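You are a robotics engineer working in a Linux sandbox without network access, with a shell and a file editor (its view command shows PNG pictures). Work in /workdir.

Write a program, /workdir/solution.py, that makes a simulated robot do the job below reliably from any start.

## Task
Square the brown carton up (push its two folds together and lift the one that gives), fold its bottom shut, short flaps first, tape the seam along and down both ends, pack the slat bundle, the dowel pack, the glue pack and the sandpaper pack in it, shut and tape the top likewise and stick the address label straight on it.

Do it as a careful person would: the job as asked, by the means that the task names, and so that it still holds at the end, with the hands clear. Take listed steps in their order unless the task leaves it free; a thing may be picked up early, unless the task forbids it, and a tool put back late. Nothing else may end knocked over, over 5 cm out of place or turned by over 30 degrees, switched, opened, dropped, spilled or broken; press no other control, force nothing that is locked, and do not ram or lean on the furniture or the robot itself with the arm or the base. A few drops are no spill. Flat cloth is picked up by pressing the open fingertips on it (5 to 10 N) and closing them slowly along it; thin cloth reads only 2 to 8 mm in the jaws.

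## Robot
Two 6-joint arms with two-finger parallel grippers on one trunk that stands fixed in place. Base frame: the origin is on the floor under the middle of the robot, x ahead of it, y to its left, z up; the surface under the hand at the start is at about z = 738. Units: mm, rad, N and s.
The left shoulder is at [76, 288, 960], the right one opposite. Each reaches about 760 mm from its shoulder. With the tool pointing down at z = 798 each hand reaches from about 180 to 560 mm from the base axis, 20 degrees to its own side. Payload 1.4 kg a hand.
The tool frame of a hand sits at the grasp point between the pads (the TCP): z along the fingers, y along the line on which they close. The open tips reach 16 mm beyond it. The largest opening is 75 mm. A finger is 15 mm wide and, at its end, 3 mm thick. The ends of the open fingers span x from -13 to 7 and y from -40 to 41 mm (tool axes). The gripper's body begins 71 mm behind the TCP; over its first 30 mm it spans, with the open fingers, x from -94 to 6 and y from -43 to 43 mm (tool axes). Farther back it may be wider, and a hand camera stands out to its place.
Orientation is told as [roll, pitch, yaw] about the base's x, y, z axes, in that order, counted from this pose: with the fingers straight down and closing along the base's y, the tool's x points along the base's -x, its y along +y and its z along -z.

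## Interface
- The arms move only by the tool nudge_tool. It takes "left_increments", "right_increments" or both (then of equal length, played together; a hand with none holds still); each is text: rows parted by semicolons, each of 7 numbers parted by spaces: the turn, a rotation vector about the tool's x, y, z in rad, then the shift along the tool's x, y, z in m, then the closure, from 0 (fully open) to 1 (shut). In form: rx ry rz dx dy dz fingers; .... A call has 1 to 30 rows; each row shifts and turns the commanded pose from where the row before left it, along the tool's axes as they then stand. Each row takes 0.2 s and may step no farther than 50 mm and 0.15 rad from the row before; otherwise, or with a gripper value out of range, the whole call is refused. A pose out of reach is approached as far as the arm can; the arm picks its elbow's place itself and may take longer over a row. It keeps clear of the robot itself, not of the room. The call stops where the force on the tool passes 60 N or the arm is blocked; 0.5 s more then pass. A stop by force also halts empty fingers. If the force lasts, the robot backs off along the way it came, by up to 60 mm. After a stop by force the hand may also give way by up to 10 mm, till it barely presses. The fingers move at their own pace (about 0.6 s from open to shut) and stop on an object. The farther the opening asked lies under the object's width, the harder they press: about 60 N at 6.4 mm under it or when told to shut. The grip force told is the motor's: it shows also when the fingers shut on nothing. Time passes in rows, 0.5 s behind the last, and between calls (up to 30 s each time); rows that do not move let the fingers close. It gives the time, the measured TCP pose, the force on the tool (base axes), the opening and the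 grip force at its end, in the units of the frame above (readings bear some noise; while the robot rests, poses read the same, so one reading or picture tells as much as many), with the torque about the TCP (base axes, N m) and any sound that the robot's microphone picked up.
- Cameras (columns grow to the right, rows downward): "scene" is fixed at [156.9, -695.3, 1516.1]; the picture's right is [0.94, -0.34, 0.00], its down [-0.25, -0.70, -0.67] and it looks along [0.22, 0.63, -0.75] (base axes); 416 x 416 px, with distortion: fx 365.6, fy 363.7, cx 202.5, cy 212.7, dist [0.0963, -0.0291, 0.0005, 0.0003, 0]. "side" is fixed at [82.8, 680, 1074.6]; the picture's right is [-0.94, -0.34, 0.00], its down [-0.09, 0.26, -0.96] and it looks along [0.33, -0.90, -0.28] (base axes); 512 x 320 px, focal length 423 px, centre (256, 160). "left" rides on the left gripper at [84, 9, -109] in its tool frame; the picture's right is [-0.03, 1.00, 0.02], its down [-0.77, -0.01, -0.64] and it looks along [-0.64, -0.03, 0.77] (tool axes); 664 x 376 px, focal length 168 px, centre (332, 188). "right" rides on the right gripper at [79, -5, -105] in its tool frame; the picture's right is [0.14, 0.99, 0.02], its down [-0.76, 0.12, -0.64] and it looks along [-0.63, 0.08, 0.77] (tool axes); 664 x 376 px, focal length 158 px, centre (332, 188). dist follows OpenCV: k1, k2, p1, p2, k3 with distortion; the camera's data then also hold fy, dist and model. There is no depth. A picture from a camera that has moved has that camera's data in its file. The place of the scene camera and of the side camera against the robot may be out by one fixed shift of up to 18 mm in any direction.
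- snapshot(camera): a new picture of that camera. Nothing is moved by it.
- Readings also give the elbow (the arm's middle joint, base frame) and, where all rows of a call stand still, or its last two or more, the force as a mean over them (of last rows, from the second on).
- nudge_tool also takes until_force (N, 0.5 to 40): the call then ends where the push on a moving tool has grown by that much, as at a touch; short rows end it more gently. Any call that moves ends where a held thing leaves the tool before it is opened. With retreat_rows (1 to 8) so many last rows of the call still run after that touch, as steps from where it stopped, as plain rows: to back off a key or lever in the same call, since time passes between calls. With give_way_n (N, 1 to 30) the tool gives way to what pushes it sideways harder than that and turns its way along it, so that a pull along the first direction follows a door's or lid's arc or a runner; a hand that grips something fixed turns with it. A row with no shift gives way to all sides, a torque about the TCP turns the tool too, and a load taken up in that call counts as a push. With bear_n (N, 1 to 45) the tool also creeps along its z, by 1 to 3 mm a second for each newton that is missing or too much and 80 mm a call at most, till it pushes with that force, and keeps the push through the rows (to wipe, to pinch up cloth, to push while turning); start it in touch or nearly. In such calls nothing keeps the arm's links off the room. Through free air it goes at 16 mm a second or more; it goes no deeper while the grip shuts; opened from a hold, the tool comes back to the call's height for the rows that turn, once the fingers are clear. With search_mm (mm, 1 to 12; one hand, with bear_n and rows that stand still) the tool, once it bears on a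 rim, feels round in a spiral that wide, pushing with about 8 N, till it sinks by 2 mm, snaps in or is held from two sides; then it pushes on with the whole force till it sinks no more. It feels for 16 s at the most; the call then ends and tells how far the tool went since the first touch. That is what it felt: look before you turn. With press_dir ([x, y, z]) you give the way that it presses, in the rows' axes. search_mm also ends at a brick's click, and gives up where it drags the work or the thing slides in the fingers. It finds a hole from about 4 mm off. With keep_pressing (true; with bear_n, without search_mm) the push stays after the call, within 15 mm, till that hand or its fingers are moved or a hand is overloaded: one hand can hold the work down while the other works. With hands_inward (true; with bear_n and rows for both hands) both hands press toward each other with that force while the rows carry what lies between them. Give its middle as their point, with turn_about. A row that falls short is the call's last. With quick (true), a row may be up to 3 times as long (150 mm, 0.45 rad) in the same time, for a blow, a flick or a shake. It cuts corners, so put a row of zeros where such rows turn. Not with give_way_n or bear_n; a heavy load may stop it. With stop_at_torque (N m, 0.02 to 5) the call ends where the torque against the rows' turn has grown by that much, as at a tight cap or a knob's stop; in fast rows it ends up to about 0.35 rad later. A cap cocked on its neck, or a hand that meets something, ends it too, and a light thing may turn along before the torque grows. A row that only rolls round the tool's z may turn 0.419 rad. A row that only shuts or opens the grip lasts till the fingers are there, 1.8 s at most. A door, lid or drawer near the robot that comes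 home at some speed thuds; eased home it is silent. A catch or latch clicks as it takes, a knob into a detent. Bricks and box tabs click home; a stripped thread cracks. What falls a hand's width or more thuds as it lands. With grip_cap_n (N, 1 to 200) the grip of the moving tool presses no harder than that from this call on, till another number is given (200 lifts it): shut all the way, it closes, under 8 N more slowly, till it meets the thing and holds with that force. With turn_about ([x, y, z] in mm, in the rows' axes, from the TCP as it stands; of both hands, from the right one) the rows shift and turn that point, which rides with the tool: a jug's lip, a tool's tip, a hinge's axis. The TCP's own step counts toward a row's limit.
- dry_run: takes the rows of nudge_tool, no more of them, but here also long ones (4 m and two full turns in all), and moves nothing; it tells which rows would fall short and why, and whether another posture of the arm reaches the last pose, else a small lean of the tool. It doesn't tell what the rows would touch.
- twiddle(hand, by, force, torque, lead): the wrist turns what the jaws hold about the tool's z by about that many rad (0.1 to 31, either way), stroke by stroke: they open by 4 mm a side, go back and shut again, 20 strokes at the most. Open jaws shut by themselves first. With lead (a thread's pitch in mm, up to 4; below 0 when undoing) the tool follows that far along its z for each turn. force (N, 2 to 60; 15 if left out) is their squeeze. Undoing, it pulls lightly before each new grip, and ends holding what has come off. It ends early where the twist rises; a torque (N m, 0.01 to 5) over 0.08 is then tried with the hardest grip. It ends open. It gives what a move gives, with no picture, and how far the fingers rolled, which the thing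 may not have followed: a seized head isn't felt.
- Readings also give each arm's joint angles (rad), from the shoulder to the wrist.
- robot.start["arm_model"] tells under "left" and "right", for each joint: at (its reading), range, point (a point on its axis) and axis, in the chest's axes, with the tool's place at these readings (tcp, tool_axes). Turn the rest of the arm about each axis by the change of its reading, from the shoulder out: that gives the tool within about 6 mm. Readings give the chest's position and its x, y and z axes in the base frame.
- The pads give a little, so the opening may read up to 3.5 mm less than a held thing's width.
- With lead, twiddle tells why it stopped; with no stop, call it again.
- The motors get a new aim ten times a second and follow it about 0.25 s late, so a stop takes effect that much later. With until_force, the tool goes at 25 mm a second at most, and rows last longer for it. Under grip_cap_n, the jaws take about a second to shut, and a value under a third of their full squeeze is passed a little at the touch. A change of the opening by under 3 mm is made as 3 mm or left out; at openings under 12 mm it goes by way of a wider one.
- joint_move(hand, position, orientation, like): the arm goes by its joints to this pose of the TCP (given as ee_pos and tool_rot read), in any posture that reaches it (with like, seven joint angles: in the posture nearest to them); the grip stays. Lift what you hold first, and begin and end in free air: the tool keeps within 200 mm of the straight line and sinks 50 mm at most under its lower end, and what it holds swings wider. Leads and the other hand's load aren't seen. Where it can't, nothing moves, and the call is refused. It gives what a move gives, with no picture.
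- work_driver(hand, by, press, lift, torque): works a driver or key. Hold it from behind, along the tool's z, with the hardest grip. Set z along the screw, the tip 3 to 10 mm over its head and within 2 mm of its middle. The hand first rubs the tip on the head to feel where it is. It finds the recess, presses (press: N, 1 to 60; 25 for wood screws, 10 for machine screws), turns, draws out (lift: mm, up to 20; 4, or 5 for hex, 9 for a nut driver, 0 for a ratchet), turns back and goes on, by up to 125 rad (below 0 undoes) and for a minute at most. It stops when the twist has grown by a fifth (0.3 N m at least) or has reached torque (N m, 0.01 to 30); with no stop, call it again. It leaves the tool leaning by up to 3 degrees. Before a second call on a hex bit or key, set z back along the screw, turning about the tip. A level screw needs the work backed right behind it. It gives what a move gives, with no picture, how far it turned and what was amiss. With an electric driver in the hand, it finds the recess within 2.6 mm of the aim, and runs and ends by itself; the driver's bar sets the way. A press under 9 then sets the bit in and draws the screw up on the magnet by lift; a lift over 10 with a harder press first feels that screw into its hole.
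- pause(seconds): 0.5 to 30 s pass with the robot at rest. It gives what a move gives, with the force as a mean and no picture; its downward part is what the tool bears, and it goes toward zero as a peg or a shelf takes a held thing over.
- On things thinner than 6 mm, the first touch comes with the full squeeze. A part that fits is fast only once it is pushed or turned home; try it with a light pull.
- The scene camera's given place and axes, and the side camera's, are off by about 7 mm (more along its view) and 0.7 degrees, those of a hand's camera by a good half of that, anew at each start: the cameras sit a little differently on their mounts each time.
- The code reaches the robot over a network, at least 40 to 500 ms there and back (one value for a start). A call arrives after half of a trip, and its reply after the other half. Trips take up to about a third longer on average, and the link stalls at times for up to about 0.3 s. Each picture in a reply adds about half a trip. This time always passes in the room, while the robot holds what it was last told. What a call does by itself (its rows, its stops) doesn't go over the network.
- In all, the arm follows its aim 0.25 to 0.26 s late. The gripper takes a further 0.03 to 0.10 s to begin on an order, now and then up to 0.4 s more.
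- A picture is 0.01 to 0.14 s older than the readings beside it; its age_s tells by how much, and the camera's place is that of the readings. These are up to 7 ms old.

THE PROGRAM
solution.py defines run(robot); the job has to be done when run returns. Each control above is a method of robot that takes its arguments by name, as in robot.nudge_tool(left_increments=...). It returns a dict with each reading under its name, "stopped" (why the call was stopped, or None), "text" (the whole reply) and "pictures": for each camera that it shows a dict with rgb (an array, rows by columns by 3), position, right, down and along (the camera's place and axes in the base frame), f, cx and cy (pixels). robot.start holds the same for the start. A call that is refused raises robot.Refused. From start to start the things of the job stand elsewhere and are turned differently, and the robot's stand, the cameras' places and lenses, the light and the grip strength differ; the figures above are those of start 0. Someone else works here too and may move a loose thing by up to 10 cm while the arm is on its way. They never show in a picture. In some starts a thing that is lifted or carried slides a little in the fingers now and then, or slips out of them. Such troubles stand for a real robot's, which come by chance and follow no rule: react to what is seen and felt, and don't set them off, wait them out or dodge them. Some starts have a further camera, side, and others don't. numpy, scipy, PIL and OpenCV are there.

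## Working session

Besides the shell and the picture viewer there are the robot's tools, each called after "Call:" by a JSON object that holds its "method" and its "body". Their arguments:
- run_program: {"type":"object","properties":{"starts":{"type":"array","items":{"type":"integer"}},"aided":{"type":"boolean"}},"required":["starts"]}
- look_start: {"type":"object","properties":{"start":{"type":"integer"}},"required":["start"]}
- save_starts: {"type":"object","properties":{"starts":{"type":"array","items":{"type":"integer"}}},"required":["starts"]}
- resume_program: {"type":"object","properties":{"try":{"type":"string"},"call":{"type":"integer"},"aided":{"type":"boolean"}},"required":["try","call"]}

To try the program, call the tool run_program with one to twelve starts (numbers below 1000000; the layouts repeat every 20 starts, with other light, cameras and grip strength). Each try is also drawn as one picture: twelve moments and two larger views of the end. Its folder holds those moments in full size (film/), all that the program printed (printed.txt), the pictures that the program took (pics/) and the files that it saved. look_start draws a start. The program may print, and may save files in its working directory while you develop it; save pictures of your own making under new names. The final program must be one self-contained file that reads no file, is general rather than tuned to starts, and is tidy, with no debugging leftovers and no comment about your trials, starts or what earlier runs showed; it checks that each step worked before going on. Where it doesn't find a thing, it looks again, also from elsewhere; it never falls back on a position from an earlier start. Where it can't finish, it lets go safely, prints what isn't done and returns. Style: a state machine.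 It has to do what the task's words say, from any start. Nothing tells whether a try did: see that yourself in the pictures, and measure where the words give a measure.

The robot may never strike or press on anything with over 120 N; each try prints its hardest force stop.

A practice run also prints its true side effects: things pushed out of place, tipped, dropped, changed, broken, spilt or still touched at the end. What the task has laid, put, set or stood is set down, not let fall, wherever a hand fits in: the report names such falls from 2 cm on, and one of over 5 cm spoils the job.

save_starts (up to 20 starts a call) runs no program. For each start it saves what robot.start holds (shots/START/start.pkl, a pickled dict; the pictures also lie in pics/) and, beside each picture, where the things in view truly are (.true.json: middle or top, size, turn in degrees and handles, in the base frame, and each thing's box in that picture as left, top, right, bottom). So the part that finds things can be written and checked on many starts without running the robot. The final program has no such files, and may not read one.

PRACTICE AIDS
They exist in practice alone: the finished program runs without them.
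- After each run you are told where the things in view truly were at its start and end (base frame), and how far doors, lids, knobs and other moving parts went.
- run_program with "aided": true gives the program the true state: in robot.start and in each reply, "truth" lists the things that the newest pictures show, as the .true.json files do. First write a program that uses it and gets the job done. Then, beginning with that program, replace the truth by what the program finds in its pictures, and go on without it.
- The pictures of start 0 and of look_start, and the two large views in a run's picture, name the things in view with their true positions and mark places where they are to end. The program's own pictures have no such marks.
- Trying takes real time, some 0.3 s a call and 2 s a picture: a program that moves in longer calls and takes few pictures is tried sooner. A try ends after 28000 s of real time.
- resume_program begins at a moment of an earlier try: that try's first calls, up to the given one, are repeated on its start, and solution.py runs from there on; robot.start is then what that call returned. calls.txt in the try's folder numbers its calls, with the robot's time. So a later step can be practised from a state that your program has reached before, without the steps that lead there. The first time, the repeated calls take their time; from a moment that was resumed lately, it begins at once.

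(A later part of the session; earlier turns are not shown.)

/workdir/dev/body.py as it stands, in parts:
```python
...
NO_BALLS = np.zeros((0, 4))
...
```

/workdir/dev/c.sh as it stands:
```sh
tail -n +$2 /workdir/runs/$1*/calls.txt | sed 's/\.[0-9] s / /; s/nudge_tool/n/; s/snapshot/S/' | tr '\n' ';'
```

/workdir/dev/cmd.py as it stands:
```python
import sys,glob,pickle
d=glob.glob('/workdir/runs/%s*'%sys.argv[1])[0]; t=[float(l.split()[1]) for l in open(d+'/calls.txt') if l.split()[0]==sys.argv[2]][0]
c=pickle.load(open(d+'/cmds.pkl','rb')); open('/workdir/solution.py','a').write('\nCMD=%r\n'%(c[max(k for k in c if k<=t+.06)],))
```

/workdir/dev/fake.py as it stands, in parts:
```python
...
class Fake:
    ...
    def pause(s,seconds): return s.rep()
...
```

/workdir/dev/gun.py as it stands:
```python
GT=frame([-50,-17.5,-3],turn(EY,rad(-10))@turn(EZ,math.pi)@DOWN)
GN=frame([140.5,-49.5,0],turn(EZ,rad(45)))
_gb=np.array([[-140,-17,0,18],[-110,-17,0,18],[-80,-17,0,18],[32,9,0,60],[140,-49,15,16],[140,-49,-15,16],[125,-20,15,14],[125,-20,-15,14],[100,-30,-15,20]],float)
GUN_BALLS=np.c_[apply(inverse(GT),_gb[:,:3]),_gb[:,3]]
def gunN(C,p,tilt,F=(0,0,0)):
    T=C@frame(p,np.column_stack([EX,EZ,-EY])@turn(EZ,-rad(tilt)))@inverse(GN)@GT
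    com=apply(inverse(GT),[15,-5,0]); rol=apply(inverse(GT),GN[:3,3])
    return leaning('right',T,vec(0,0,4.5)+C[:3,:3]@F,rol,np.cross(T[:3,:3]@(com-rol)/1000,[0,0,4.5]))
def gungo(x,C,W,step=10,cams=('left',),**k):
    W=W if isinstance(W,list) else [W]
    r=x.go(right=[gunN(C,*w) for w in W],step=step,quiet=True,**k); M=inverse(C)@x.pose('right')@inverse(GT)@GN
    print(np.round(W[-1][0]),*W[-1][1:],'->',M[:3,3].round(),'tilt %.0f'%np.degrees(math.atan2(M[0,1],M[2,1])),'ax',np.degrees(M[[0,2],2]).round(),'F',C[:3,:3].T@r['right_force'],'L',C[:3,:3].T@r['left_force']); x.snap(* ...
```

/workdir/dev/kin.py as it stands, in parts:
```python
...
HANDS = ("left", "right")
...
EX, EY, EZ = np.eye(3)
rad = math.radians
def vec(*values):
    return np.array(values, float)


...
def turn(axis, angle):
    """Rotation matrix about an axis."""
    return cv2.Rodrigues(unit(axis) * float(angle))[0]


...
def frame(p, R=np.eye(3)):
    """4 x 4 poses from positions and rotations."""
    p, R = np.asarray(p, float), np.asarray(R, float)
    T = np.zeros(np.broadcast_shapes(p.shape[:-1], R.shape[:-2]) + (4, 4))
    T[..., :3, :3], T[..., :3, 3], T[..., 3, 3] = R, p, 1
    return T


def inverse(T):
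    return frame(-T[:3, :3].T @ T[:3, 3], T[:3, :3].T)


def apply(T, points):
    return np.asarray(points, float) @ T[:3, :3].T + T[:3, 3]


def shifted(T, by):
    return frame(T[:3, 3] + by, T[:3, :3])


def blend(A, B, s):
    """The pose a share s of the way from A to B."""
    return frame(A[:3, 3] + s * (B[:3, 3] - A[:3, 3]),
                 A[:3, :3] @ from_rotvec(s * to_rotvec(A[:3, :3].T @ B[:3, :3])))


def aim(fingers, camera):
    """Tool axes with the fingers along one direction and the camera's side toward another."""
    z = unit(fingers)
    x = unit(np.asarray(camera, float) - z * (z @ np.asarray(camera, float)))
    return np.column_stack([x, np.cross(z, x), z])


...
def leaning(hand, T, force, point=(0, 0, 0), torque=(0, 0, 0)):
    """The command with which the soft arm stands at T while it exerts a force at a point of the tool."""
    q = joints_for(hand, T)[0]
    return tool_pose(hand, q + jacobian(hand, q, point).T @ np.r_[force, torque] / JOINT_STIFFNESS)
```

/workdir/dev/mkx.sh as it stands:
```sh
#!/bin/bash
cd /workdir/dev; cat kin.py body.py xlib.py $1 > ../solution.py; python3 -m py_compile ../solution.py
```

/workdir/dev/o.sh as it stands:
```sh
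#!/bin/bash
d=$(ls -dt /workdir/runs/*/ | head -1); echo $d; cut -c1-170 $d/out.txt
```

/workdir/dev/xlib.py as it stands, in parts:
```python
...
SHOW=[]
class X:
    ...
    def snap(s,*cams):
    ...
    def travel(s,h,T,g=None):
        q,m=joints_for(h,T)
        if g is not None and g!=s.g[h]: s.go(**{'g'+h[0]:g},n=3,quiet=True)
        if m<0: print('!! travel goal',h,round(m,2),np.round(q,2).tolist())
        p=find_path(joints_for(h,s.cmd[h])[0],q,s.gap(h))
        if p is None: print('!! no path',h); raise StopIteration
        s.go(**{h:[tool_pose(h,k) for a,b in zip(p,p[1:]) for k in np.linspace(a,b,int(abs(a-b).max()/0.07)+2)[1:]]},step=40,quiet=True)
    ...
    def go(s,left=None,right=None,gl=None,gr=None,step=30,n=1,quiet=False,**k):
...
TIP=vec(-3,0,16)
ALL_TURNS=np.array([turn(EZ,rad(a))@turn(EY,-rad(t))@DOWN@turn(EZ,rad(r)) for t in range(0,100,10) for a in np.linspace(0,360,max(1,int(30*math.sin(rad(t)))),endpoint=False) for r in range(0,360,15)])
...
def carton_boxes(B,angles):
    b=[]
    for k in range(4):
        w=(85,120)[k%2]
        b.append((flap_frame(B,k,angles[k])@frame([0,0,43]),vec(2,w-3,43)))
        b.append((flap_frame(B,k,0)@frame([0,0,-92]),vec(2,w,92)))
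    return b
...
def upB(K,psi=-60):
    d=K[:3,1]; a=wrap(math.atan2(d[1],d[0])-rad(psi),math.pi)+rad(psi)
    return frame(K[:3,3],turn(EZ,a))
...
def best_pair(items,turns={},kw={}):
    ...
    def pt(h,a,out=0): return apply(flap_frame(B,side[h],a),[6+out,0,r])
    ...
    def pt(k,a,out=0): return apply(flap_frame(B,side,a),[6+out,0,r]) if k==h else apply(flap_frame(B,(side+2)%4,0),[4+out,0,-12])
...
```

```bash
cd /workdir/dev; cat > x1.py <<'E'
SHOW+=['red tape gun']
def drag(x,B,goal,top=52.5,F=4):
    a0=math.atan2(B[1,0],B[0,0]); Bs=[blend(B,goal,s) for s in np.linspace(0,1,8)]; pt={'left':[-85,0,top],'right':[85,0,top]}
    R=best_pair({h:[(apply(b,pt[h]),[(b,vec(124,89,top-3))]) for b in (Bs[0],Bs[4],Bs[-1])] for h in HANDS},turns={h:ALL_TURNS[ALL_TURNS[:,2,2]<-.7] for h in HANDS})
    P=lambda h,b,f=0:leaning(h,frame(apply(b,pt[h])-R[h]@TIP,R[h]),-f*EZ,TIP)
    for h in HANDS: x.travel(h,shifted(P(h,B),[0,0,30]),1)
    x.go(*[P(h,B) for h in HANDS],quiet=True); x.go(*[P(h,B,F) for h in HANDS]); x.go(*[[P(h,b,F) for b in Bs] for h in HANDS],step=12)
    x.go(*[shifted(P(h,goal),[0,0,40]) for h in HANDS],quiet=True); x.snap('side')
def quarter(x,ctr,psi,d,h0,h1,F=7,g=.4):
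    """turn by 90 deg about long axis through ctr; h0,h1 = (below, beside) extents"""
    G={}
    for h in HANDS:
        s=1 if h=='right' else -1; R=turn(EX,rad(330 if d>0 else 60))@aim([-s,0,0],[0,0,1])@turn(EY,rad(-30)); G[h]=frame(vec(124*s,0,0)-R@TIP,R)
    def P(h,a,f=0,out=0,up=0):
        s=1 if h=='right' else -1
        B=frame([ctr[0],ctr[1],x.table+h0*math.cos(rad(a))+h1*math.sin(rad(a))+up],turn(EZ,psi)@turn(EX,rad(d*a)))
        return leaning(h,shifted(B@G[h],B[:3,0]*s*out),-B[:3,0]*s*f+(0,0,.5*(up>0)),TIP)
    for h in HANDS: x.travel(h,P(h,0,0,30),g)
    x.go(*[P(h,0) for h in HANDS],step=10,quiet=True); x.go(*[P(h,0,F) for h in HANDS],n=4); x.snap('side')
    for a0 in (0,30,60):
        x.go(*[[P(h,a,F,up=10) for a in np.linspace(a0,a0+30,7)] for h in HANDS]); x.snap('side')
    x.go(*[P(h,90,F,up=-2) for h in HANDS],n=3,quiet=True); x.go(*[[P(h,90),P(h,90,0,30)] for h in HANDS],step=10,quiet=True); x.snap('side')
def main(x):
    x.snap('scene','side'); B=upB(x.K); x.cb=carton_boxes(B,[90,90,90,90])
    x.skip=('red tape gun',); x.carried={'left':NO_BALLS,'right':GUN_BALLS}
    G=frame([478,-415,770],turn(EZ,rad(58))); com=apply(inverse(GT),[15,-5,0]); W=lambda T:leaning('right',T,4.5*EZ,com)
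    x.travel('right',W(shifted(G@GT,[0,0,100]))); x.go(right=W(shifted(G@GT,[0,0,3])),step=12); x.go(right=G@GT,n=4); x.go(gr=.2,n=4,quiet=True); x.go(right=shifted(G@GT,[0,0,100]),quiet=True)
    x.skip=(); x.carried={h:NO_BALLS for h in HANDS}; x.snap('right')
    drag(x,B,frame([400,0,B[2,3]],turn(EZ,rad(-90))))
    B=upB(x.K); x.cb=carton_boxes(B,[90,90,90,90])
    quarter(x,B[:3,3],math.atan2(B[1,0],B[0,0]),-1,128,89); x.cb=None; x.Kbox=((0,0,42),(89,124,95))
    d=-x.K[:3,1]*np.sign(x.K[1,1])
    quarter(x,apply(x.K,[0,0,8]),math.atan2(d[1],d[0]),-1,89,61)
    x.snap('scene')
E
./mkx.sh "gun.py x1.py"; python3 cmd.py 040 344; python3 fake.py 040; cut -c1-150 /tmp/fake/out.txt | grep turn
```

```text
29:!! travel goal left -0.38 [1.1,0.78,3.07,-1.92,2.35,2.29]
30:  !! reach left -0.38 [1.1,0.78,3.07,-1.92,2.35,2.29] 71 72
31:  !! self [ 50.3   0.9 183.8]
35:  !! self [141.    0.9 183.8]
37:!! travel goal right -0.69 [0.01,1.6,0.24,2.23,0.43,-0.51]
38:  !! reach right -0.69 [0.01,1.6,0.24,2.23,0.43,-0.51] 50 51
39:  !! self [141.    0.9   1.6]
42:  !! reach left -0.38 [1.1,0.78,3.07,-1.92,2.35,2.29] 0 5
43:  !! reach right -0.69 [0.01,1.6,0.24,2.23,0.43,-0.51] 0 5
44:  !! self [198.7   0.9   1.6]
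46:  !! reach left -0.24 [1.04,0.68,2.94,-1.77,2.27,2.27] 4 5
47:  !! reach right -0.68 [0.08,1.6,0.25,2.21,0.42,-0.45] 4 5
48:  !! self [169.7   4.3   5.2]
53:  !! reach left -0.71 [0.94,0.01,2.95,-1.01,1.98,2.77] 7 8
54:  !! reach right -0.7 [0.08,1.58,0.24,2.24,0.41,-0.45] 1 8
59:  !! reach left -1.06 [0.79,0.05,2.96,-1.04,1.6,-3.12] 7 8
60:  !! reach right -0.76 [0.14,1.51,0.24,2.3,0.84,0.52] 7 8
65:  !! reach left -1.06 [0.79,0.05,2.96,-1.04,1.6,-3.12] 0 8
66:  !! reach right -0.83 [0.17,1.63,0.25,2.37,1.0,0.88] 7 8
71:  !! reach left -0.68 [0.63,0.67,2.95,-1.68,1.23,-2.73] 0 4
72:  !! reach right -0.83 [0.17,1.63,0.25,2.37,1.0,0.88] 0 4
74:  !! reach left -0.69 [0.61,0.92,3.07,-1.93,1.19,-2.74] 6 7
75:  !! reach right -0.8 [0.17,1.65,0.25,2.34,1.0,0.88] 0 7
76:  !! self [142.5  -5.   61.2]
79:!! travel goal left -0.62 [1.12,1.12,2.97,-2.15,2.37,2.3]
80:  !! reach left -0.69 [0.61,0.92,3.07,-1.93,1.19,-2.74] 0 121
81:  !! self [195.6 -35.5  61.2]
86:!! travel goal right -0.63 [0.0,1.67,0.24,2.17,0.43,-0.51]
87:  !! reach right -0.78 [0.1,1.64,0.24,2.32,1.07,0.86] 0 25
88:  !! self [212.1 -35.5   4.3]
90:  !! reach left -0.62 [1.12,1.12,2.97,-2.15,2.37,2.3] 0 5
91:  !! reach right -0.63 [0.0,1.67,0.24,2.17,0.43,-0.51] 0 5
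92:  !! self [198.6 -35.5   4.3]
94:  !! reach left -0.46 [1.06,0.98,2.86,-1.99,2.29,2.28] 4 5
95:  !! reach right -0.62 [0.08,1.67,0.25,2.15,0.42,-0.46] 4 5
96:  !! self [170.4 -30.5   6.8]
101:  !! reach left -0.72 [0.96,0.48,2.96,-1.48,2.0,2.78] 7 8
102:  !! reach right -0.64 [0.08,1.65,0.25,2.18,0.41,-0.45] 1 8
103:  !! self [158.2 -27.1   5.9]
108:  !! reach left -1.05 [0.81,0.49,2.97,-1.48,1.62,-3.11] 7 8
109:  !! reach right -0.69 [0.13,1.59,0.25,2.23,0.84,0.52] 7 8
114:  !! reach left -1.05 [0.81,0.49,2.97,-1.48,1.62,-3.11] 0 8
115:  !! reach right -0.79 [0.16,1.67,0.25,2.32,1.0,0.87] 7 8
116:  !! self [140.9  -1.4  65.5]
121:  !! reach left -0.67 [0.65,0.91,2.9,-1.88,1.25,-2.72] 0 4
122:  !! reach right -0.79 [0.16,1.67,0.25,2.32,1.0,0.87] 0 4
123:  !! self [141.1 -13.7  65.5]
125:  !! reach left -0.67 [0.63,1.16,2.99,-2.1,1.22,-2.73] 7 8
126:  !! reach right -0.76 [0.16,1.7,0.25,2.3,1.01,0.88] 0 8
127:  !! self [141.6 -26.5  66.4]
fake done
   turn gap 50 l 27 az -95 tilt 40 cam[-0.6 -0.6  0.6] r 27 az   0 tilt 20 cam[ 0.2 -1.   0.1]
```

Call:
{"method": "resume_program", "body": {"try": "040_start5", "call": 344, "aided": true}}

```text
start 5: the program ran to its end; ended at 610 s after 23 calls; force stops 0; side effects: none; picture: runs/041_start5/film.png
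truly, at the start (base frame, mm): brown carton middle [253.0, 16.0, 743.0], turned -90.0 degrees; slat bundle middle [331.0, 262.0, 752.0], turned -170.0 degrees; brown carton inside top [208.0, 16.0, 829.0], turned -90.0 degrees; dowel pack middle [310.0, 343.0, 756.0], turned -34.0 degrees; glue pack middle [477.0, 31.0, 757.0], turned 16.0 degrees; sandpaper pack middle [522.0, 357.0, 752.0], turned -97.0 degrees; address label middle [512.0, -216.0, 816.0], turned -84.0 degrees; brown carton back wall middle [253.0, -154.0, 752.0], turned to 178.0 degrees (shut 90.0, open 0.0); brown carton back top flap middle [347.0, -154.0, 752.0], turned to 0.0 degrees (shut 90.0, open 0.0); brown carton left wall middle [252.0, 51.0, 749.0], turned to 2.0 degrees (shut 90.0, open 0.0); brown carton front top flap middle [346.0, 16.0, 743.0], turned to 0.0 degrees (shut 90.0, open 0.0); brown carton back bottom flap middle [160.0, -154.0, 752.0], turned to 0.0 degrees (shut 90.0, open 0.0); brown carton left top flap middle [342.0, 51.0, 749.0], turned to 0.0 degrees (shut 90.0, open 0.0); brown carton front bottom flap middle [159.0, 15.0, 743.0], turned to 0.0 degrees (shut 90.0, open 0.0); brown carton left bottom flap middle [162.0, 51.0, 749.0], turned to 0.0 degrees (shut 90.0, open 0.0); label feeder middle [538.0, -213.0, 778.0], turned -84.0 degrees
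truly, at the end (base frame, mm): brown carton middle [308.0, -35.0, 877.0], turned -75.0 degrees; slat bundle middle [339.0, 345.0, 752.0], turned -178.0 degrees; brown carton inside top [392.0, -13.0, 922.0], turned -75.0 degrees; dowel pack middle [304.0, 389.0, 756.0], turned 2.0 degrees; glue pack middle [560.0, 56.0, 757.0], turned 50.0 degrees; sandpaper pack middle [522.0, 357.0, 752.0], turned -97.0 degrees; address label middle [512.0, -216.0, 816.0], turned -84.0 degrees; brown carton left wall middle [362.0, 102.0, 877.0], turned to 87.8 degrees (shut 90.0, open 0.0); brown carton right bottom flap middle [415.0, -93.0, 914.0], turned to 102.8 degrees (shut 90.0, open 0.0); brown carton front bottom flap middle [350.0, -24.0, 928.0], turned to 90.4 degrees (shut 90.0, open 0.0); brown carton left bottom flap middle [371.0, 60.0, 920.0], turned to 95.6 degrees (shut 90.0, open 0.0); brown carton right wall middle [424.0, -134.0, 877.0], turned to 87.8 degrees (shut 90.0, open 0.0); brown carton back bottom flap middle [436.0, -8.0, 928.0], turned to 90.5 degrees (shut 90.0, open 0.0); brown carton left top flap middle [362.0, 102.0, 787.0], turned to -0.5 degrees (shut 90.0, open 0.0); brown carton back wall middle [478.0, 3.0, 877.0], turned to 92.2 degrees (shut 90.0, open 0.0); brown carton front top flap middle [310.0, -35.0, 783.0], turned to 1.9 degrees (shut 90.0, open 0.0)
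truly, parts that move: brown carton back wall turns from 90 (shut) to 0 (open) degrees: 178 at the start, 92.2 to 178 on the way, 92.2 at the end; brown carton back top flap turns from 90 (shut) to 0 (open) degrees: 0 at the start, 0 to 3.5 on the way, 1.6 at the end; brown carton left wall turns from 90 (shut) to 0 (open) degrees: 2 at the start, 2 to 87.8 on the way, 87.8 at the end; brown carton front top flap turns from 90 (shut) to 0 (open) degrees: 0 at the start, 0 to 1.9 on the way, 1.9 at the end; brown carton back bottom flap turns from 90 (shut) to 0 (open) degrees: 0 at the start, 0 to 90.6 on the way, 90.5 at the end; brown carton left top flap turns from 90 (shut) to 0 (open) degrees: 0 at the start, -0.5 to 0 on the way, -0.5 at the end; brown carton front bottom flap turns from 90 (shut) to 0 (open) degrees: 0 at the start, 0 to 90.4 on the way, 90.4 at the end; brown carton left bottom flap turns from 90 (shut) to 0 (open) degrees: 0 at the start, 0 to 95.6 on the way, 95.6 at the end
```

```bash
cd /workdir; dev/o.sh
```

```text
/workdir/runs/041_start5/
   snap 0 scene K[428 -13 877] rpy[ 51   0 180] bbf=91 fbf=90 lbf=95 lw=88 rbf=103 red t[ 625 -171 1104] y115.0 t92
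   snap 1 side K[428 -13 877] rpy[ 51   0 180] bbf=91 fbf=90 lbf=95 lw=88 rbf=103 red t[ 625 -171 1104] y115.0 t92
r t569 [473,-465,780] err [-4,-3,-7] [-2,1,0] F [0,0,-3] w 21.8 
r t570 [474,-464,774] err [8,2,7] [1,-3,0] F [-1,1,0] w 21.8 
   snap 2 right K[428 -13 877] rpy[ 51   0 180] bbf=91 fbf=90 lbf=95 lw=88 rbf=103 red t[ 492 -412  770] y58.0 t0
   turn gap 43 l 27 az -51 tilt 30 cam[-0.5  0.7 -0.5] r 27 az   0 tilt 30 cam[-0.9  0.  -0.5]
l t592 [355,52,941] err [10,-7,14] [-2,-3,0] F [0,-1,3] w 0.0 
r t592 [485,-63,954] err [13,8,30] [4,-5,0] F [-2,0,7] w 0.0 
l t596 [378,91,941] err [-5,-10,14] [-3,0,-1] F [-4,1,4] w 0.0 
r t596 [409,-78,955] err [30,12,27] [4,-8,-1] F [3,1,4] w 0.0 
   snap 3 side K[393 -16 877] rpy[ 15   0 180] bbf=90 fbf=90 lbf=96 lw=88
!! travel goal left -0.1 [0.03,0.65,2.92,-1.64,0.79,1.77]
  !! reach left -0.1 [0.03,0.65,2.92,-1.64,0.79,1.77] 46 47
  >> ['left hand out of reach,approached as far as the arm can: row 16 (row 16: joint 4 at its end (1 is at the shoulder); short by 19.0 mm and 0.07 rad)']
   snap 4 scene K[393 -16 877] rpy[ 15   0 180] bbf=90 fbf=90 lbf=96 lw=88
```

```bash
cd /workdir/dev; ./c.sh 041 360; python3 - <<'E'
s=open('x1.py').read()
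s=s.replace("""    x.go(*[shifted(P(h,goal),[0,0,40]) for h in HANDS],quiet=True); x.snap('side')
def quarter""","""    A=goal
    for k in range(3):
        x.snap('side'); N=upB(x.K,-80); A=frame(A[:3,3]+goal[:3,3]-N[:3,3],goal[:3,:3]@N[:3,:3].T@A[:3,:3]); x.go(*[P(h,A,F) for h in HANDS],step=8,quiet=True)
    x.go(*[[P(h,goal,F),shifted(P(h,goal),[0,0,40])] for h in HANDS],quiet=True); x.snap('side')
def quarter""")
i=s.index("    x.skip=('red"); j=s.index("    drag(x,B,frame")
s=s[:i]+s[j:]
open('x1.py','w').write(s)
E
./mkx.sh "gun.py x1.py"; python3 cmd.py 041 363; python3 fake.py 041 3 | head -3
```

```text
360 592 n;361 596 n;362 597 n;363 597 S;364 598 n;365 605 n;366 609 n;367 609 S;22:!! travel goal left -0.42 [0.15,0.79,3.04,-1.96,1.05,1.89]
23:  !! reach left -0.42 [0.15,0.79,3.04,-1.96,1.05,1.89] 58 59
29:  !! reach left -0.42 [0.15,0.79,3.04,-1.96,1.05,1.89] 0 4
```

Call:
{"method": "resume_program", "body": {"try": "041_start5", "call": 363, "aided": true}}

```text
start 5: the program ran to its end; ended at 680 s after 50 calls; force stops 0; side effects: address is still touched; picture: runs/042_start5/film.png
truly, at the start (base frame, mm): brown carton middle [253.0, 16.0, 743.0], turned -90.0 degrees; slat bundle middle [331.0, 262.0, 752.0], turned -170.0 degrees; brown carton inside top [208.0, 16.0, 829.0], turned -90.0 degrees; dowel pack middle [310.0, 343.0, 756.0], turned -34.0 degrees; glue pack middle [477.0, 31.0, 757.0], turned 16.0 degrees; sandpaper pack middle [522.0, 357.0, 752.0], turned -97.0 degrees; address label middle [512.0, -216.0, 816.0], turned -84.0 degrees; brown carton back wall middle [253.0, -154.0, 752.0], turned to 178.0 degrees (shut 90.0, open 0.0); brown carton back top flap middle [347.0, -154.0, 752.0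], turned to 0.0 degrees (shut 90.0, open 0.0); brown carton left wall middle [252.0, 51.0, 749.0], turned to 2.0 degrees (shut 90.0, open 0.0); brown carton front top flap middle [346.0, 16.0, 743.0], turned to 0.0 degrees (shut 90.0, open 0.0); brown carton back bottom flap middle [160.0, -154.0, 752.0], turned to 0.0 degrees (shut 90.0, open 0.0); brown carton left top flap middle [342.0, 51.0, 749.0], turned to 0.0 degrees (shut 90.0, open 0.0); brown carton front bottom flap middle [159.0, 15.0, 743.0], turned to 0.0 degrees (shut 90.0, open 0.0); brown carton left bottom flap middle [162.0, 51.0, 749.0], turned to 0.0 degrees (shut 90.0, open 0.0); label feeder middle [538.0, -213.0, 778.0], turned -84.0 degrees
truly, at the end (base frame, mm): brown carton middle [334.0, -17.0, 877.0], turned -82.0 degrees; slat bundle middle [339.0, 345.0, 752.0], turned -178.0 degrees; brown carton inside top [419.0, -5.0, 922.0], turned -82.0 degrees; dowel pack middle [304.0, 389.0, 756.0], turned 2.0 degrees; glue pack middle [560.0, 58.0, 757.0], turned 52.0 degrees; sandpaper pack middle [522.0, 357.0, 752.0], turned -97.0 degrees; address label middle [519.0, -199.0, 816.0], turned -100.0 degrees; brown carton right wall middle [438.0, -129.0, 877.0], turned to 87.8 degrees (shut 90.0, open 0.0); brown carton left top flap middle [402.0, 112.0, 787.0], turned to 0.7 degrees (shut 90.0, open 0.0); brown carton right bottom flap middle [433.0, -87.0, 915.0], turned to 102.1 degrees (shut 90.0, open 0.0); brown carton left wall middle [402.0, 113.0, 877.0], turned to 87.8 degrees (shut 90.0, open 0.0); brown carton right top flap middle [437.0, -127.0, 787.0], turned to 1.4 degrees (shut 90.0, open 0.0); brown carton left bottom flap middle [407.0, 70.0, 921.0], turned to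 94.6 degrees (shut 90.0, open 0.0); brown carton back bottom flap middle [464.0, -5.0, 928.0], turned to 90.5 degrees (shut 90.0, open 0.0); label feeder middle [537.0, -211.0, 778.0], turned -85.0 degrees; brown carton back wall middle [506.0, 2.0, 877.0], turned to 92.2 degrees (shut 90.0, open 0.0)
truly, parts that move: brown carton back wall turns from 90 (shut) to 0 (open) degrees: 178 at the start, 92.2 to 178 on the way, 92.2 at the end; brown carton back top flap turns from 90 (shut) to 0 (open) degrees: 0 at the start, 0 to 3.9 on the way, 2.4 at the end; brown carton left wall turns from 90 (shut) to 0 (open) degrees: 2 at the start, 2 to 87.8 on the way, 87.8 at the end; brown carton front top flap turns from 90 (shut) to 0 (open) degrees: 0 at the start, -0.5 to 1.4 on the way, 0.5 at the end; brown carton back bottom flap turns from 90 (shut) to 0 (open) degrees: 0 at the start, 0 to 90.6 on the way, 90.5 at the end; brown carton left top flap turns from 90 (shut) to 0 (open) degrees: 0 at the start, -0.5 to 0.7 on the way, 0.7 at the end; brown carton front bottom flap turns from 90 (shut) to 0 (open) degrees: 0 at the start, 0 to 90.4 on the way, 90.4 at the end; brown carton left bottom flap turns from 90 (shut) to 0 (open) degrees: 0 at the start, 0 to 95.7 on the way, 94.6 at the end
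```

```bash
cd /workdir; dev/o.sh | sed 's/bbf.*//'
```

```text
/workdir/runs/042_start5/
   snap 0 scene K[397 -16 877] rpy[  14    0 -180] 
   snap 1 side K[397 -16 877] rpy[  14    0 -180] 
   turn gap 78 l 27 az -26 tilt 30 cam[-0.9 -0.1 -0.4] r 27 az   0 tilt 20 cam[-0.9  0.3 -0.3]
l t605 [365,72,940] err [11,-7,13] [-2,-3,0] F [-1,0,4] w 0.0 
r t605 [410,-95,952] err [8,6,21] [2,-3,0] F [1,0,7] w 0.0 
l t607 [376,82,940] err [-2,-14,14] [-4,-1,-1] F [-3,-1,3] w 0.0 
r t607 [405,-86,953] err [21,3,21] [2,-6,-1] F [2,0,5] w 0.0 
   snap 2 side K[402 -10 877] rpy[  11    0 -180] 
   snap 3 side K[401   0 877] rpy[  3   0 180] 
   snap 4 side K[401   0 877] rpy[   3    0 -180] 
   snap 5 side K[401   0 877] rpy[  1   0 180] 
l t636 [390,137,875] err [11,12,-2] [1,0,3] F [-2,9,2] w 45.4 
r t636 [393,-134,879] err [11,-9,2] [0,0,-3] F [0,-8,0] w 45.1 
   snap 6 side K[401  -1 877] rpy[  1   0 180] 
l t638 [391,136,916] err [6,11,-8] [1,0,2] F [-1,7,-1] w 45.4 
r t638 [396,-135,919] err [6,-10,-4] [-1,0,-2] F [0,-7,0] w 45.1 
   snap 7 side K[404   0 877] rpy[   5    0 -180] 
l t640 [402,135,922] err [9,11,10] [-1,-3,1] F [-2,10,3] w 45.4 
r t640 [403,-135,909] err [5,-12,-2] [-1,-1,-2] F [-1,-8,0] w 45.1 
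   snap 8 side K[408  -1 877] rpy[  4   0 180] 
l t642 [407,136,854] err [4,11,-3] [1,0,1] F [-2,6,1] w 45.4 
r t642 [410,-134,856] err [3,-10,0] [0,-1,-1] F [-1,-5,0] w 45.1 
   snap 9 side K[411  -1 877] rpy[  3   0 180] 
   snap 10 side K[411  -1 877] rpy[  4   0 180] 
l t670 [387,127,838] err [4,3,-1] [0,0,1] F [1,0,0] w 45.4 
r t670 [417,-153,839] err [18,-28,1] [-1,-1,-7] F [-8,-16,6] w 45.4 
   snap 11 side K[409 -10 877] rpy[  6   0 180] 
l t672 [396,133,869] err [5,10,-7] [1,0,2] F [-1,7,-1] w 45.4 
r t672 [412,-136,870] err [7,-12,-6] [-1,-1,-2] F [1,-8,-1] w 45.1 
   snap 12 side K[430  -2 894] rpy[   6    0 -166] 
l t674 [404,133,865] err [5,9,-3] [1,0,2] F [0,5,0] w 45.4 
r t674 [420,-135,873] err [6,-12,6] [-1,-3,-1] F [-1,-6,4] w 45.1 
   snap 13 side K[448   0 902] rpy[   6   -2 -162] 
l t676 [407,125,829] err [0,1,-1] [0,0,0] F [-2,2,1] w 45.4 
r t676 [451,-136,886] err [28,-14,58] [4,-7,-4] F [1,-10,20] w 44.4 
   snap 14 side K[417  -8 886] rpy[   7   -5 -180] 
   snap 15 side K[420  -8 877] rpy[   8    0 -180] 
   snap 16 scene K[420  -8 877] rpy[   8    0 -180] 
```

```bash
cd /workdir; cat dev/sheet.py | head -20; python3 dev/sheet.py 042 4 380 side
```

```text
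import sys,glob,cv2,numpy as np,os
# usage: sheet.py run cols width filter...   (filter: substrings or a-b ranges of picture numbers)
run=sorted(glob.glob('/workdir/runs/%s*'%sys.argv[1]))[-1] if sys.argv[1]!='-' else sorted(glob.glob('/workdir/runs/*'),key=os.path.getmtime)[-1]
cols=int(sys.argv[2]); w=int(sys.argv[3]); fl=sys.argv[4:]
fs=sorted(glob.glob(run+'/pics/*.png'))
rng=[f for f in fl if f[0].isdigit()]; cams=[f for f in fl if not f[0].isdigit()]
def ok(f):
    b=os.path.basename(f); n=int(b.split('_')[0])
    if n==0 and not rng: return False
    if cams and not any(c in b for c in cams): return False
    if rng and not any(int(r.split('-')[0])<=n<=int(r.split('-')[-1]) for r in rng): return False
    return True
fs=[f for f in fs if ok(f)]
ims=[cv2.imread(f) for f in fs]
h=int(min(w*i.shape[0]/i.shape[1] for i in ims)) if len({i.shape for i in ims})==1 else int(w*0.7)
out=[]
for f,i in zip(fs,ims):
    s=min(w/i.shape[1],h/i.shape[0]); i=cv2.resize(i,None,fx=s,fy=s,interpolation=cv2.INTER_CUBIC if s>1 else cv2.INTER_AREA)[:h,:w]
    i=(255*(i/255.)**0.8).astype(np.uint8)
    c=np.zeros((h,w,3),np.uint8); c[:i.shape[0],:i.shape[1]]=i
/workdir/runs/042_start5 16
```

View /workdir/pics/z.png

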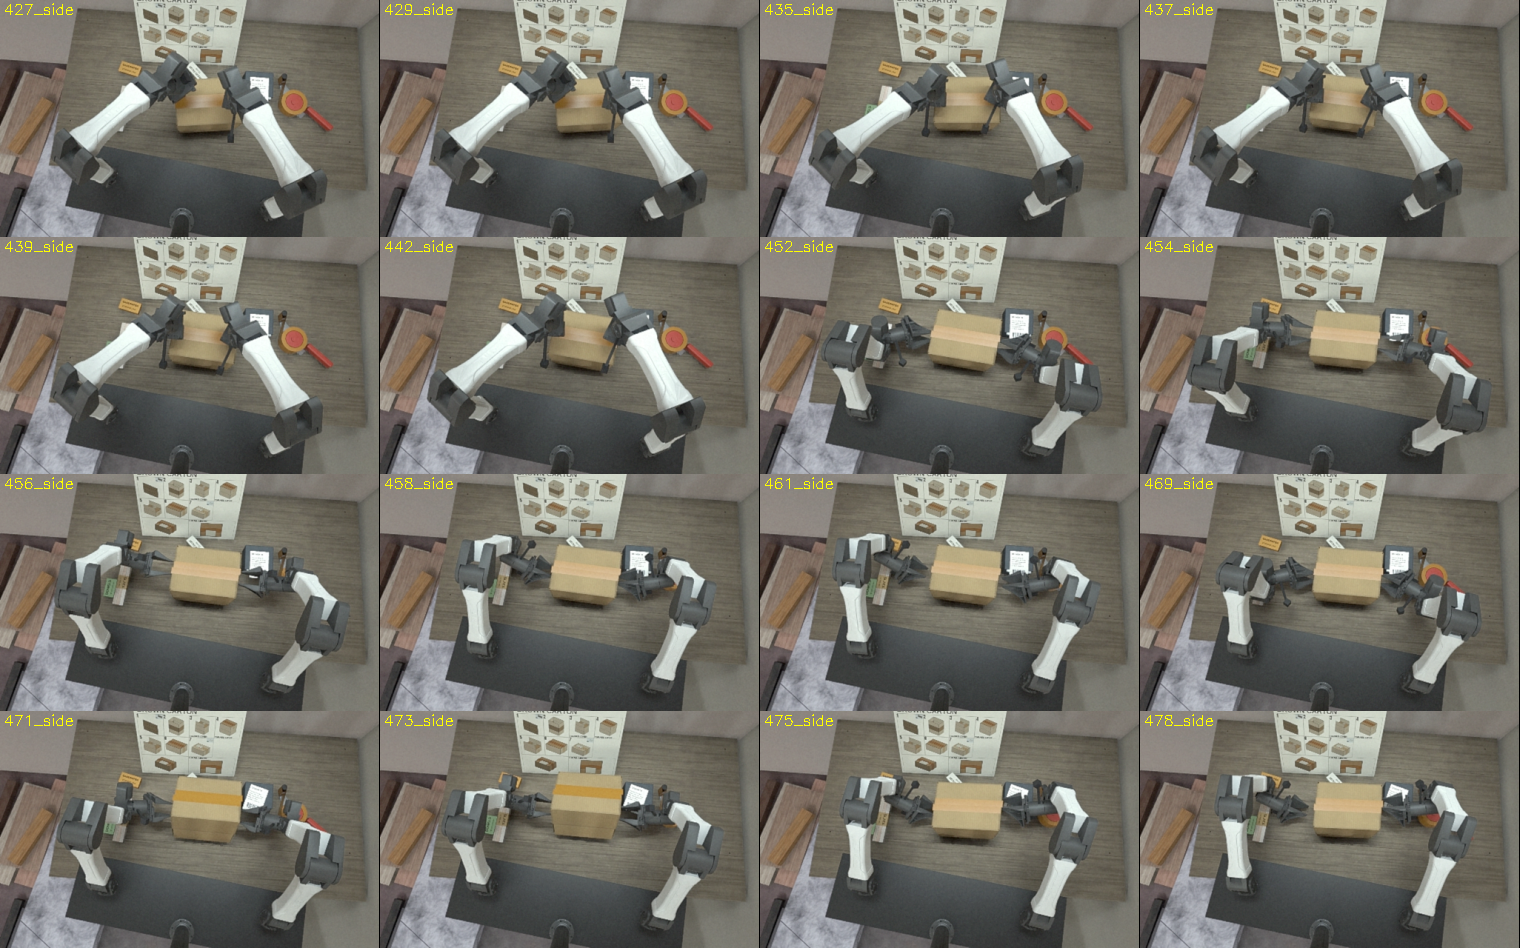

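```bash
cd /workdir; grep '^r' runs/028_start5/out.txt | cut -c1-110 | head -14; dev/c.sh 042 380 | cut -c1-300; cd dev; cp x1.py x_flip1.py; python3 - <<'E'
s=open('x1.py').read()
i=s.index("    for h in HANDS: x.travel(h,P(h,0,0,30),g)"); 
s=s[:i]+'''    for F in (10,16,22):
        x.go(*[P(h,0,F) for h in HANDS],n=4); x.go(*[P(h,0,F,up=25) for h in HANDS],step=3); x.snap('side'); x.r.pause(seconds=2); x.snap('side'); x.go(*[P(h,0,F) for h in HANDS],step=5,quiet=True)
    x.snap('left','right')
def main(x):
    x.snap('side'); B=upB(x.K); x.cb=carton_boxes(B,[90,90,90,90])
    quarter(x,B[:3,3],math.atan2(B[1,0],B[0,0]),-1,128,89)
'''
open('x1.py','w').write(s)
E
```

```text
r t 192.5 at [254.6 -23.  932.1] err [-6.2  0.7  7.8] [0.  1.2 0.3] F [0.4, 1.5, -0.4] w 74.9 
r t 194.1 at [263.1 -22.5 958.2] err [-0.7  0.9 18.9] [ 2.7 -3.4 -2. ] F [1.2, -1.5, 1.2] w 2.9 
r t 196.7 at [ 277.6  -20.3 1029.5] err [-1.1  1.6 10.2] [ 1.5 -1.  -0.8] F [-0.1, -0.9, -0.1] w 2.9 
r t 198.2 at [ 279.4  -20.2 1054.1] err [0.7 1.7 9.8] [ 1.  -1.2 -0.5] F [0.0, -1.2, -0.7] w 2.6 
r t 199.6 at [ 282.   -20.3 1050.5] err [3.3 1.6 9.2] [ 0.6 -1.5 -0.4] F [0.0, -1.7, -1.1] w 2.6 
r t 201.2 at [ 298.1  -24.7 1033.6] err [19.4 -2.8 24.3] [ 0.8 -7.  -1.1] F [1.8, -0.5, 4.6] w 2.6 
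r t 202.6 at [ 316.2  -25.3 1010.2] err [27.5 -4.5 25.9] [ 0.9 -8.8 -1.9] F [3.4, -1.7, 4.4] w 2.6 
r t 204.3 at [294.5 -20.9 992.2] err [ 5.8 -0.1  7.9] [ 0.2 -1.5 -0.3] F [1.5, -0.9, 2.0] w 74.9 
380 621 n;381 622 n;382 623 n;383 630 n;384 632 n;385 633 n;386 635 n;387 635 S;388 637 n;389 637 S;390 639 n;391 640 S;392 642 n;393 642 S;394 643 n;395 645 n;396 645 S;397 652 n;398 657 n;399 664 n;400 666 n;401 668 n;402 669 n;403 669 S;404 671 n;405 672 S;406 674 n;407 674 S;408 676 n;409 676 S;
```

```bash
cd /workdir/dev; ./mkx.sh "gun.py x1.py"; python3 cmd.py 042 386; python3 fake.py 042 6 | head -3
```

```text
fake done
```

Call:
{"method": "resume_program", "body": {"try": "042_start5", "call": 386, "aided": true}}

```text
start 5: the program ran to its end; ended at 662 s after 21 calls; force stops 0; side effects: carton right is still touched; carton left is still touched; picture: runs/043_start5/film.png
truly, at the start (base frame, mm): brown carton middle [253.0, 16.0, 743.0], turned -90.0 degrees; slat bundle middle [331.0, 262.0, 752.0], turned -170.0 degrees; brown carton inside top [208.0, 16.0, 829.0], turned -90.0 degrees; dowel pack middle [310.0, 343.0, 756.0], turned -34.0 degrees; glue pack middle [477.0, 31.0, 757.0], turned 16.0 degrees; sandpaper pack middle [522.0, 357.0, 752.0], turned -97.0 degrees; address label middle [512.0, -216.0, 816.0], turned -84.0 degrees; brown carton back wall middle [253.0, -154.0, 752.0], turned to 178.0 degrees (shut 90.0, open 0.0); brown carton back top flap middle [347.0, -154.0, 752.0], turned to 0.0 degrees (shut 90.0, open 0.0); brown carton left wall middle [252.0, 51.0, 749.0], turned to 2.0 degrees (shut 90.0, open 0.0); brown carton front top flap middle [346.0, 16.0, 743.0], turned to 0.0 degrees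 (shut 90.0, open 0.0); brown carton back bottom flap middle [160.0, -154.0, 752.0], turned to 0.0 degrees (shut 90.0, open 0.0); brown carton left top flap middle [342.0, 51.0, 749.0], turned to 0.0 degrees (shut 90.0, open 0.0); brown carton front bottom flap middle [159.0, 15.0, 743.0], turned to 0.0 degrees (shut 90.0, open 0.0); brown carton left bottom flap middle [162.0, 51.0, 749.0], turned to 0.0 degrees (shut 90.0, open 0.0); label feeder middle [538.0, -213.0, 778.0], turned -84.0 degrees
truly, at the end (base frame, mm): brown carton middle [304.0, -29.0, 889.0], turned -74.0 degrees; slat bundle middle [339.0, 345.0, 752.0], turned -178.0 degrees; brown carton inside top [389.0, -11.0, 934.0], turned -74.0 degrees; dowel pack middle [304.0, 389.0, 756.0], turned 2.0 degrees; glue pack middle [560.0, 58.0, 757.0], turned 52.0 degrees; sandpaper pack middle [522.0, 357.0, 752.0], turned -97.0 degrees; address label middle [512.0, -216.0, 816.0], turned -84.0 degrees; brown carton left wall middle [356.0, 108.0, 903.0], turned to 87.8 degrees (shut 90.0, open 0.0); brown carton right wall middle [421.0, -125.0, 876.0], turned to 87.8 degrees (shut 90.0, open 0.0); brown carton left bottom flap middle [367.0, 62.0, 941.0], turned to 95.0 degrees (shut 90.0, open 0.0); brown carton right bottom flap middle [412.0, -89.0, 918.0], turned to 102.5 degrees (shut 90.0, open 0.0); brown carton right top flap middle [419.0, -116.0, 786.0], turned to -0.2 degrees (shut 90.0, open 0.0); brown carton left top flap middle [353.0, 118.0, 814.0], turned to -0.5 degrees (shut 90.0, open 0.0); brown carton front bottom flap middle [347.0, -23.0, 940.0], turned to 90.3 degrees (shut 90.0, open 0.0); brown carton back bottom flap middle [433.0, -5.0, 939.0], turned to 90.5 degrees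 (shut 90.0, open 0.0); brown carton back wall middle [473.0, 12.0, 889.0], turned to 92.2 degrees (shut 90.0, open 0.0)
truly, parts that move: brown carton back wall turns from 90 (shut) to 0 (open) degrees: 178 at the start, 92.2 to 178 on the way, 92.2 at the end; brown carton back top flap turns from 90 (shut) to 0 (open) degrees: 0 at the start, 0 to 2.4 on the way, 2.4 at the end; brown carton left wall turns from 90 (shut) to 0 (open) degrees: 2 at the start, 2 to 87.8 on the way, 87.8 at the end; brown carton front top flap turns from 90 (shut) to 0 (open) degrees: 0 at the start, -0.5 to 1.3 on the way, -0.5 at the end; brown carton back bottom flap turns from 90 (shut) to 0 (open) degrees: 0 at the start, 0 to 90.5 on the way, 90.5 at the end; brown carton left top flap turns from 90 (shut) to 0 (open) degrees: 0 at the start, -0.5 to 0 on the way, -0.5 at the end; brown carton front bottom flap turns from 90 (shut) to 0 (open) degrees: 0 at the start, 0 to 90.4 on the way, 90.3 at the end; brown carton left bottom flap turns from 90 (shut) to 0 (open) degrees: 0 at the start, 0 to 95.7 on the way, 95 at the end
```

```bash
cd /workdir; dev/o.sh | sed 's/bbf.*//'; python3 dev/sheet.py - 2 664 left right
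```

```text
/workdir/runs/043_start5/
   snap 0 side K[401  -1 877] rpy[  1   0 180] 
l t637 [388,135,876] err [14,16,-4] [1,0,4] F [-1,10,1] w 45.4 
r t637 [394,-135,879] err [16,-13,1] [-1,-1,-5] F [1,-10,0] w 45.1 
l t640 [387,135,896] err [13,15,-10] [1,1,4] F [-1,10,0] w 45.4 
r t640 [395,-135,901] err [16,-14,-5] [-1,0,-5] F [1,-9,-2] w 45.1 
   snap 1 side K[399  -3 898] rpy[  2   0 180] 
   snap 2 side K[399  -3 898] rpy[  2   0 180] 
l t646 [385,134,876] err [21,23,-6] [1,0,6] F [-2,18,2] w 45.4 
r t646 [395,-134,880] err [26,-21,-2] [-2,-2,-8] F [2,-17,0] w 45.1 
l t648 [380,131,900] err [16,20,-8] [1,0,5] F [-2,14,-1] w 45.6 
r t648 [397,-136,900] err [29,-24,-8] [-3,-1,-8] F [3,-16,1] w 45.1 
   snap 3 side K[398  -5 899] rpy[  5   1 180] 
   snap 4 side K[398  -5 899] rpy[  5   1 180] 
l t654 [373,129,882] err [19,26,-2] [0,0,6] F [-2,20,3] w 45.6 
r t654 [397,-134,881] err [39,-30,-3] [-3,-3,-11] F [2,-21,0] w 45.1 
l t657 [353,120,914] err [-1,18,2] [-2,2,0] F [-4,16,2] w 45.6 
r t657 [402,-135,896] err [44,-31,-15] [-5,-2,-13] F [4,-16,-4] w 45.1 
   snap 5 side K[385  -9 903] rpy[  14    6 -180] 
   snap 6 side K[385  -9 903] rpy[  14    6 -180] 
   snap 7 left K[388  -9 889] rpy[ 16   6 180] 
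   snap 8 right K[388  -9 889] rpy[ 16   6 180] 
/workdir/runs/043_start5 2
```

View /workdir/pics/z.png

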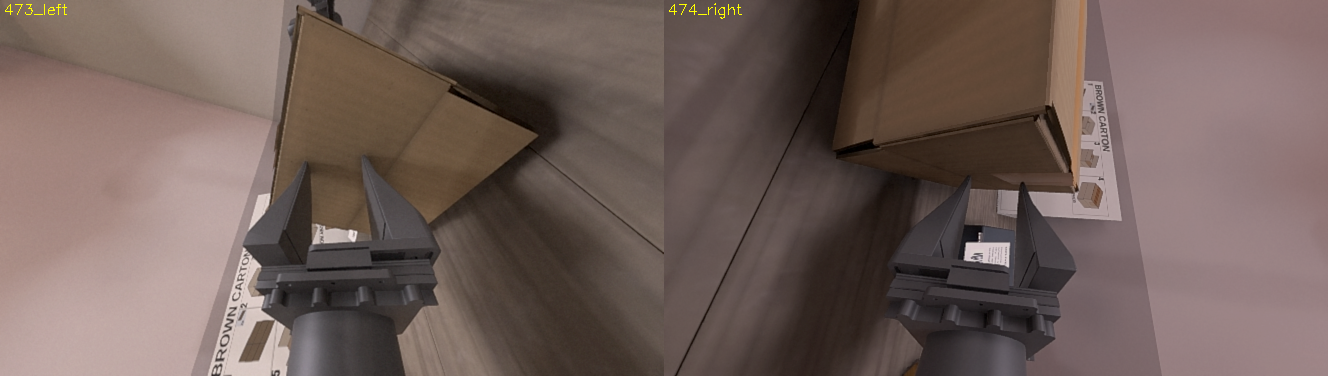

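```bash
cd /workdir/dev; python3 - <<'E'
s=open('x1.py').read()
s=s.replace("for F in (10,16,22):","for F in (7,5,3):").replace("x.r.pause(seconds=2); x.snap('side'); ","")
s=s.replace("    x.snap('left','right')\n","""    F=12; x.go(*[P(h,0,F) for h in HANDS],n=4); x.go(*[P(h,0,F,up=20) for h in HANDS],step=3)
    for a0 in (0,30,60):
        x.go(*[[P(h,a,F,up=20) for a in np.linspace(a0,a0+30,12)] for h in HANDS]); x.snap('side')
""")
open('x1.py','w').write(s)
E
./mkx.sh "gun.py x1.py"; python3 cmd.py 042 386; python3 fake.py 042 6 | head -3
```

```text
fake done
```

Call:
{"method": "resume_program", "body": {"try": "042_start5", "call": 386, "aided": true}}

```text
start 5: the program ran to its end; ended at 667 s after 21 calls; force stops 0; side effects: carton right is still touched; carton left is still touched; picture: runs/044_start5/film.png
truly, at the start (base frame, mm): brown carton middle [253.0, 16.0, 743.0], turned -90.0 degrees; slat bundle middle [331.0, 262.0, 752.0], turned -170.0 degrees; brown carton inside top [208.0, 16.0, 829.0], turned -90.0 degrees; dowel pack middle [310.0, 343.0, 756.0], turned -34.0 degrees; glue pack middle [477.0, 31.0, 757.0], turned 16.0 degrees; sandpaper pack middle [522.0, 357.0, 752.0], turned -97.0 degrees; address label middle [512.0, -216.0, 816.0], turned -84.0 degrees; brown carton back wall middle [253.0, -154.0, 752.0], turned to 178.0 degrees (shut 90.0, open 0.0); brown carton back top flap middle [347.0, -154.0, 752.0], turned to 0.0 degrees (shut 90.0, open 0.0); brown carton left wall middle [252.0, 51.0, 749.0], turned to 2.0 degrees (shut 90.0, open 0.0); brown carton front top flap middle [346.0, 16.0, 743.0], turned to 0.0 degrees (shut 90.0, open 0.0); brown carton back bottom flap middle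 [160.0, -154.0, 752.0], turned to 0.0 degrees (shut 90.0, open 0.0); brown carton left top flap middle [342.0, 51.0, 749.0], turned to 0.0 degrees (shut 90.0, open 0.0); brown carton front bottom flap middle [159.0, 15.0, 743.0], turned to 0.0 degrees (shut 90.0, open 0.0); brown carton left bottom flap middle [162.0, 51.0, 749.0], turned to 0.0 degrees (shut 90.0, open 0.0); label feeder middle [538.0, -213.0, 778.0], turned -84.0 degrees
truly, at the end (base frame, mm): brown carton middle [335.0, -3.0, 877.0], turned -87.0 degrees; slat bundle middle [339.0, 345.0, 752.0], turned -178.0 degrees; brown carton inside top [422.0, 2.0, 922.0], turned -87.0 degrees; dowel pack middle [304.0, 389.0, 756.0], turned 2.0 degrees; glue pack middle [560.0, 58.0, 757.0], turned 52.0 degrees; sandpaper pack middle [522.0, 357.0, 752.0], turned -97.0 degrees; address label middle [512.0, -216.0, 816.0], turned -84.0 degrees; brown carton right wall middle [429.0, -123.0, 878.0], turned to 87.8 degrees (shut 90.0, open 0.0); brown carton left wall middle [415.0, 120.0, 877.0], turned to 87.8 degrees (shut 90.0, open 0.0); brown carton right bottom flap middle [428.0, -81.0, 915.0], turned to 102.3 degrees (shut 90.0, open 0.0); brown carton left bottom flap middle [416.0, 77.0, 921.0], turned to 94.7 degrees (shut 90.0, open 0.0); brown carton left top flap middle [415.0, 120.0, 787.0], turned to -0.5 degrees (shut 90.0, open 0.0); brown carton right top flap middle [429.0, -123.0, 788.0], turned to -0.1 degrees (shut 90.0, open 0.0); brown carton front bottom flap middle [378.0, -1.0, 928.0], turned to 90.3 degrees (shut 90.0, open 0.0); brown carton back bottom flap middle [465.0, -2.0, 928.0], turned to 90.5 degrees (shut 90.0, open 0.0); brown carton back wall middle [509.0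, 1.0, 877.0], turned to 92.2 degrees (shut 90.0, open 0.0)
truly, parts that move: brown carton back wall turns from 90 (shut) to 0 (open) degrees: 178 at the start, 92.2 to 178 on the way, 92.2 at the end; brown carton back top flap turns from 90 (shut) to 0 (open) degrees: 0 at the start, 0 to 0 on the way, 0 at the end; brown carton left wall turns from 90 (shut) to 0 (open) degrees: 2 at the start, 2 to 87.8 on the way, 87.8 at the end; brown carton front top flap turns from 90 (shut) to 0 (open) degrees: 0 at the start, 0 to 0 on the way, 0 at the end; brown carton back bottom flap turns from 90 (shut) to 0 (open) degrees: 0 at the start, 0 to 90.5 on the way, 90.5 at the end; brown carton left top flap turns from 90 (shut) to 0 (open) degrees: 0 at the start, -0.5 to 0 on the way, -0.5 at the end; brown carton front bottom flap turns from 90 (shut) to 0 (open) degrees: 0 at the start, 0 to 90.4 on the way, 90.3 at the end; brown carton left bottom flap turns from 90 (shut) to 0 (open) degrees: 0 at the start, 0 to 95.7 on the way, 94.7 at the end
```

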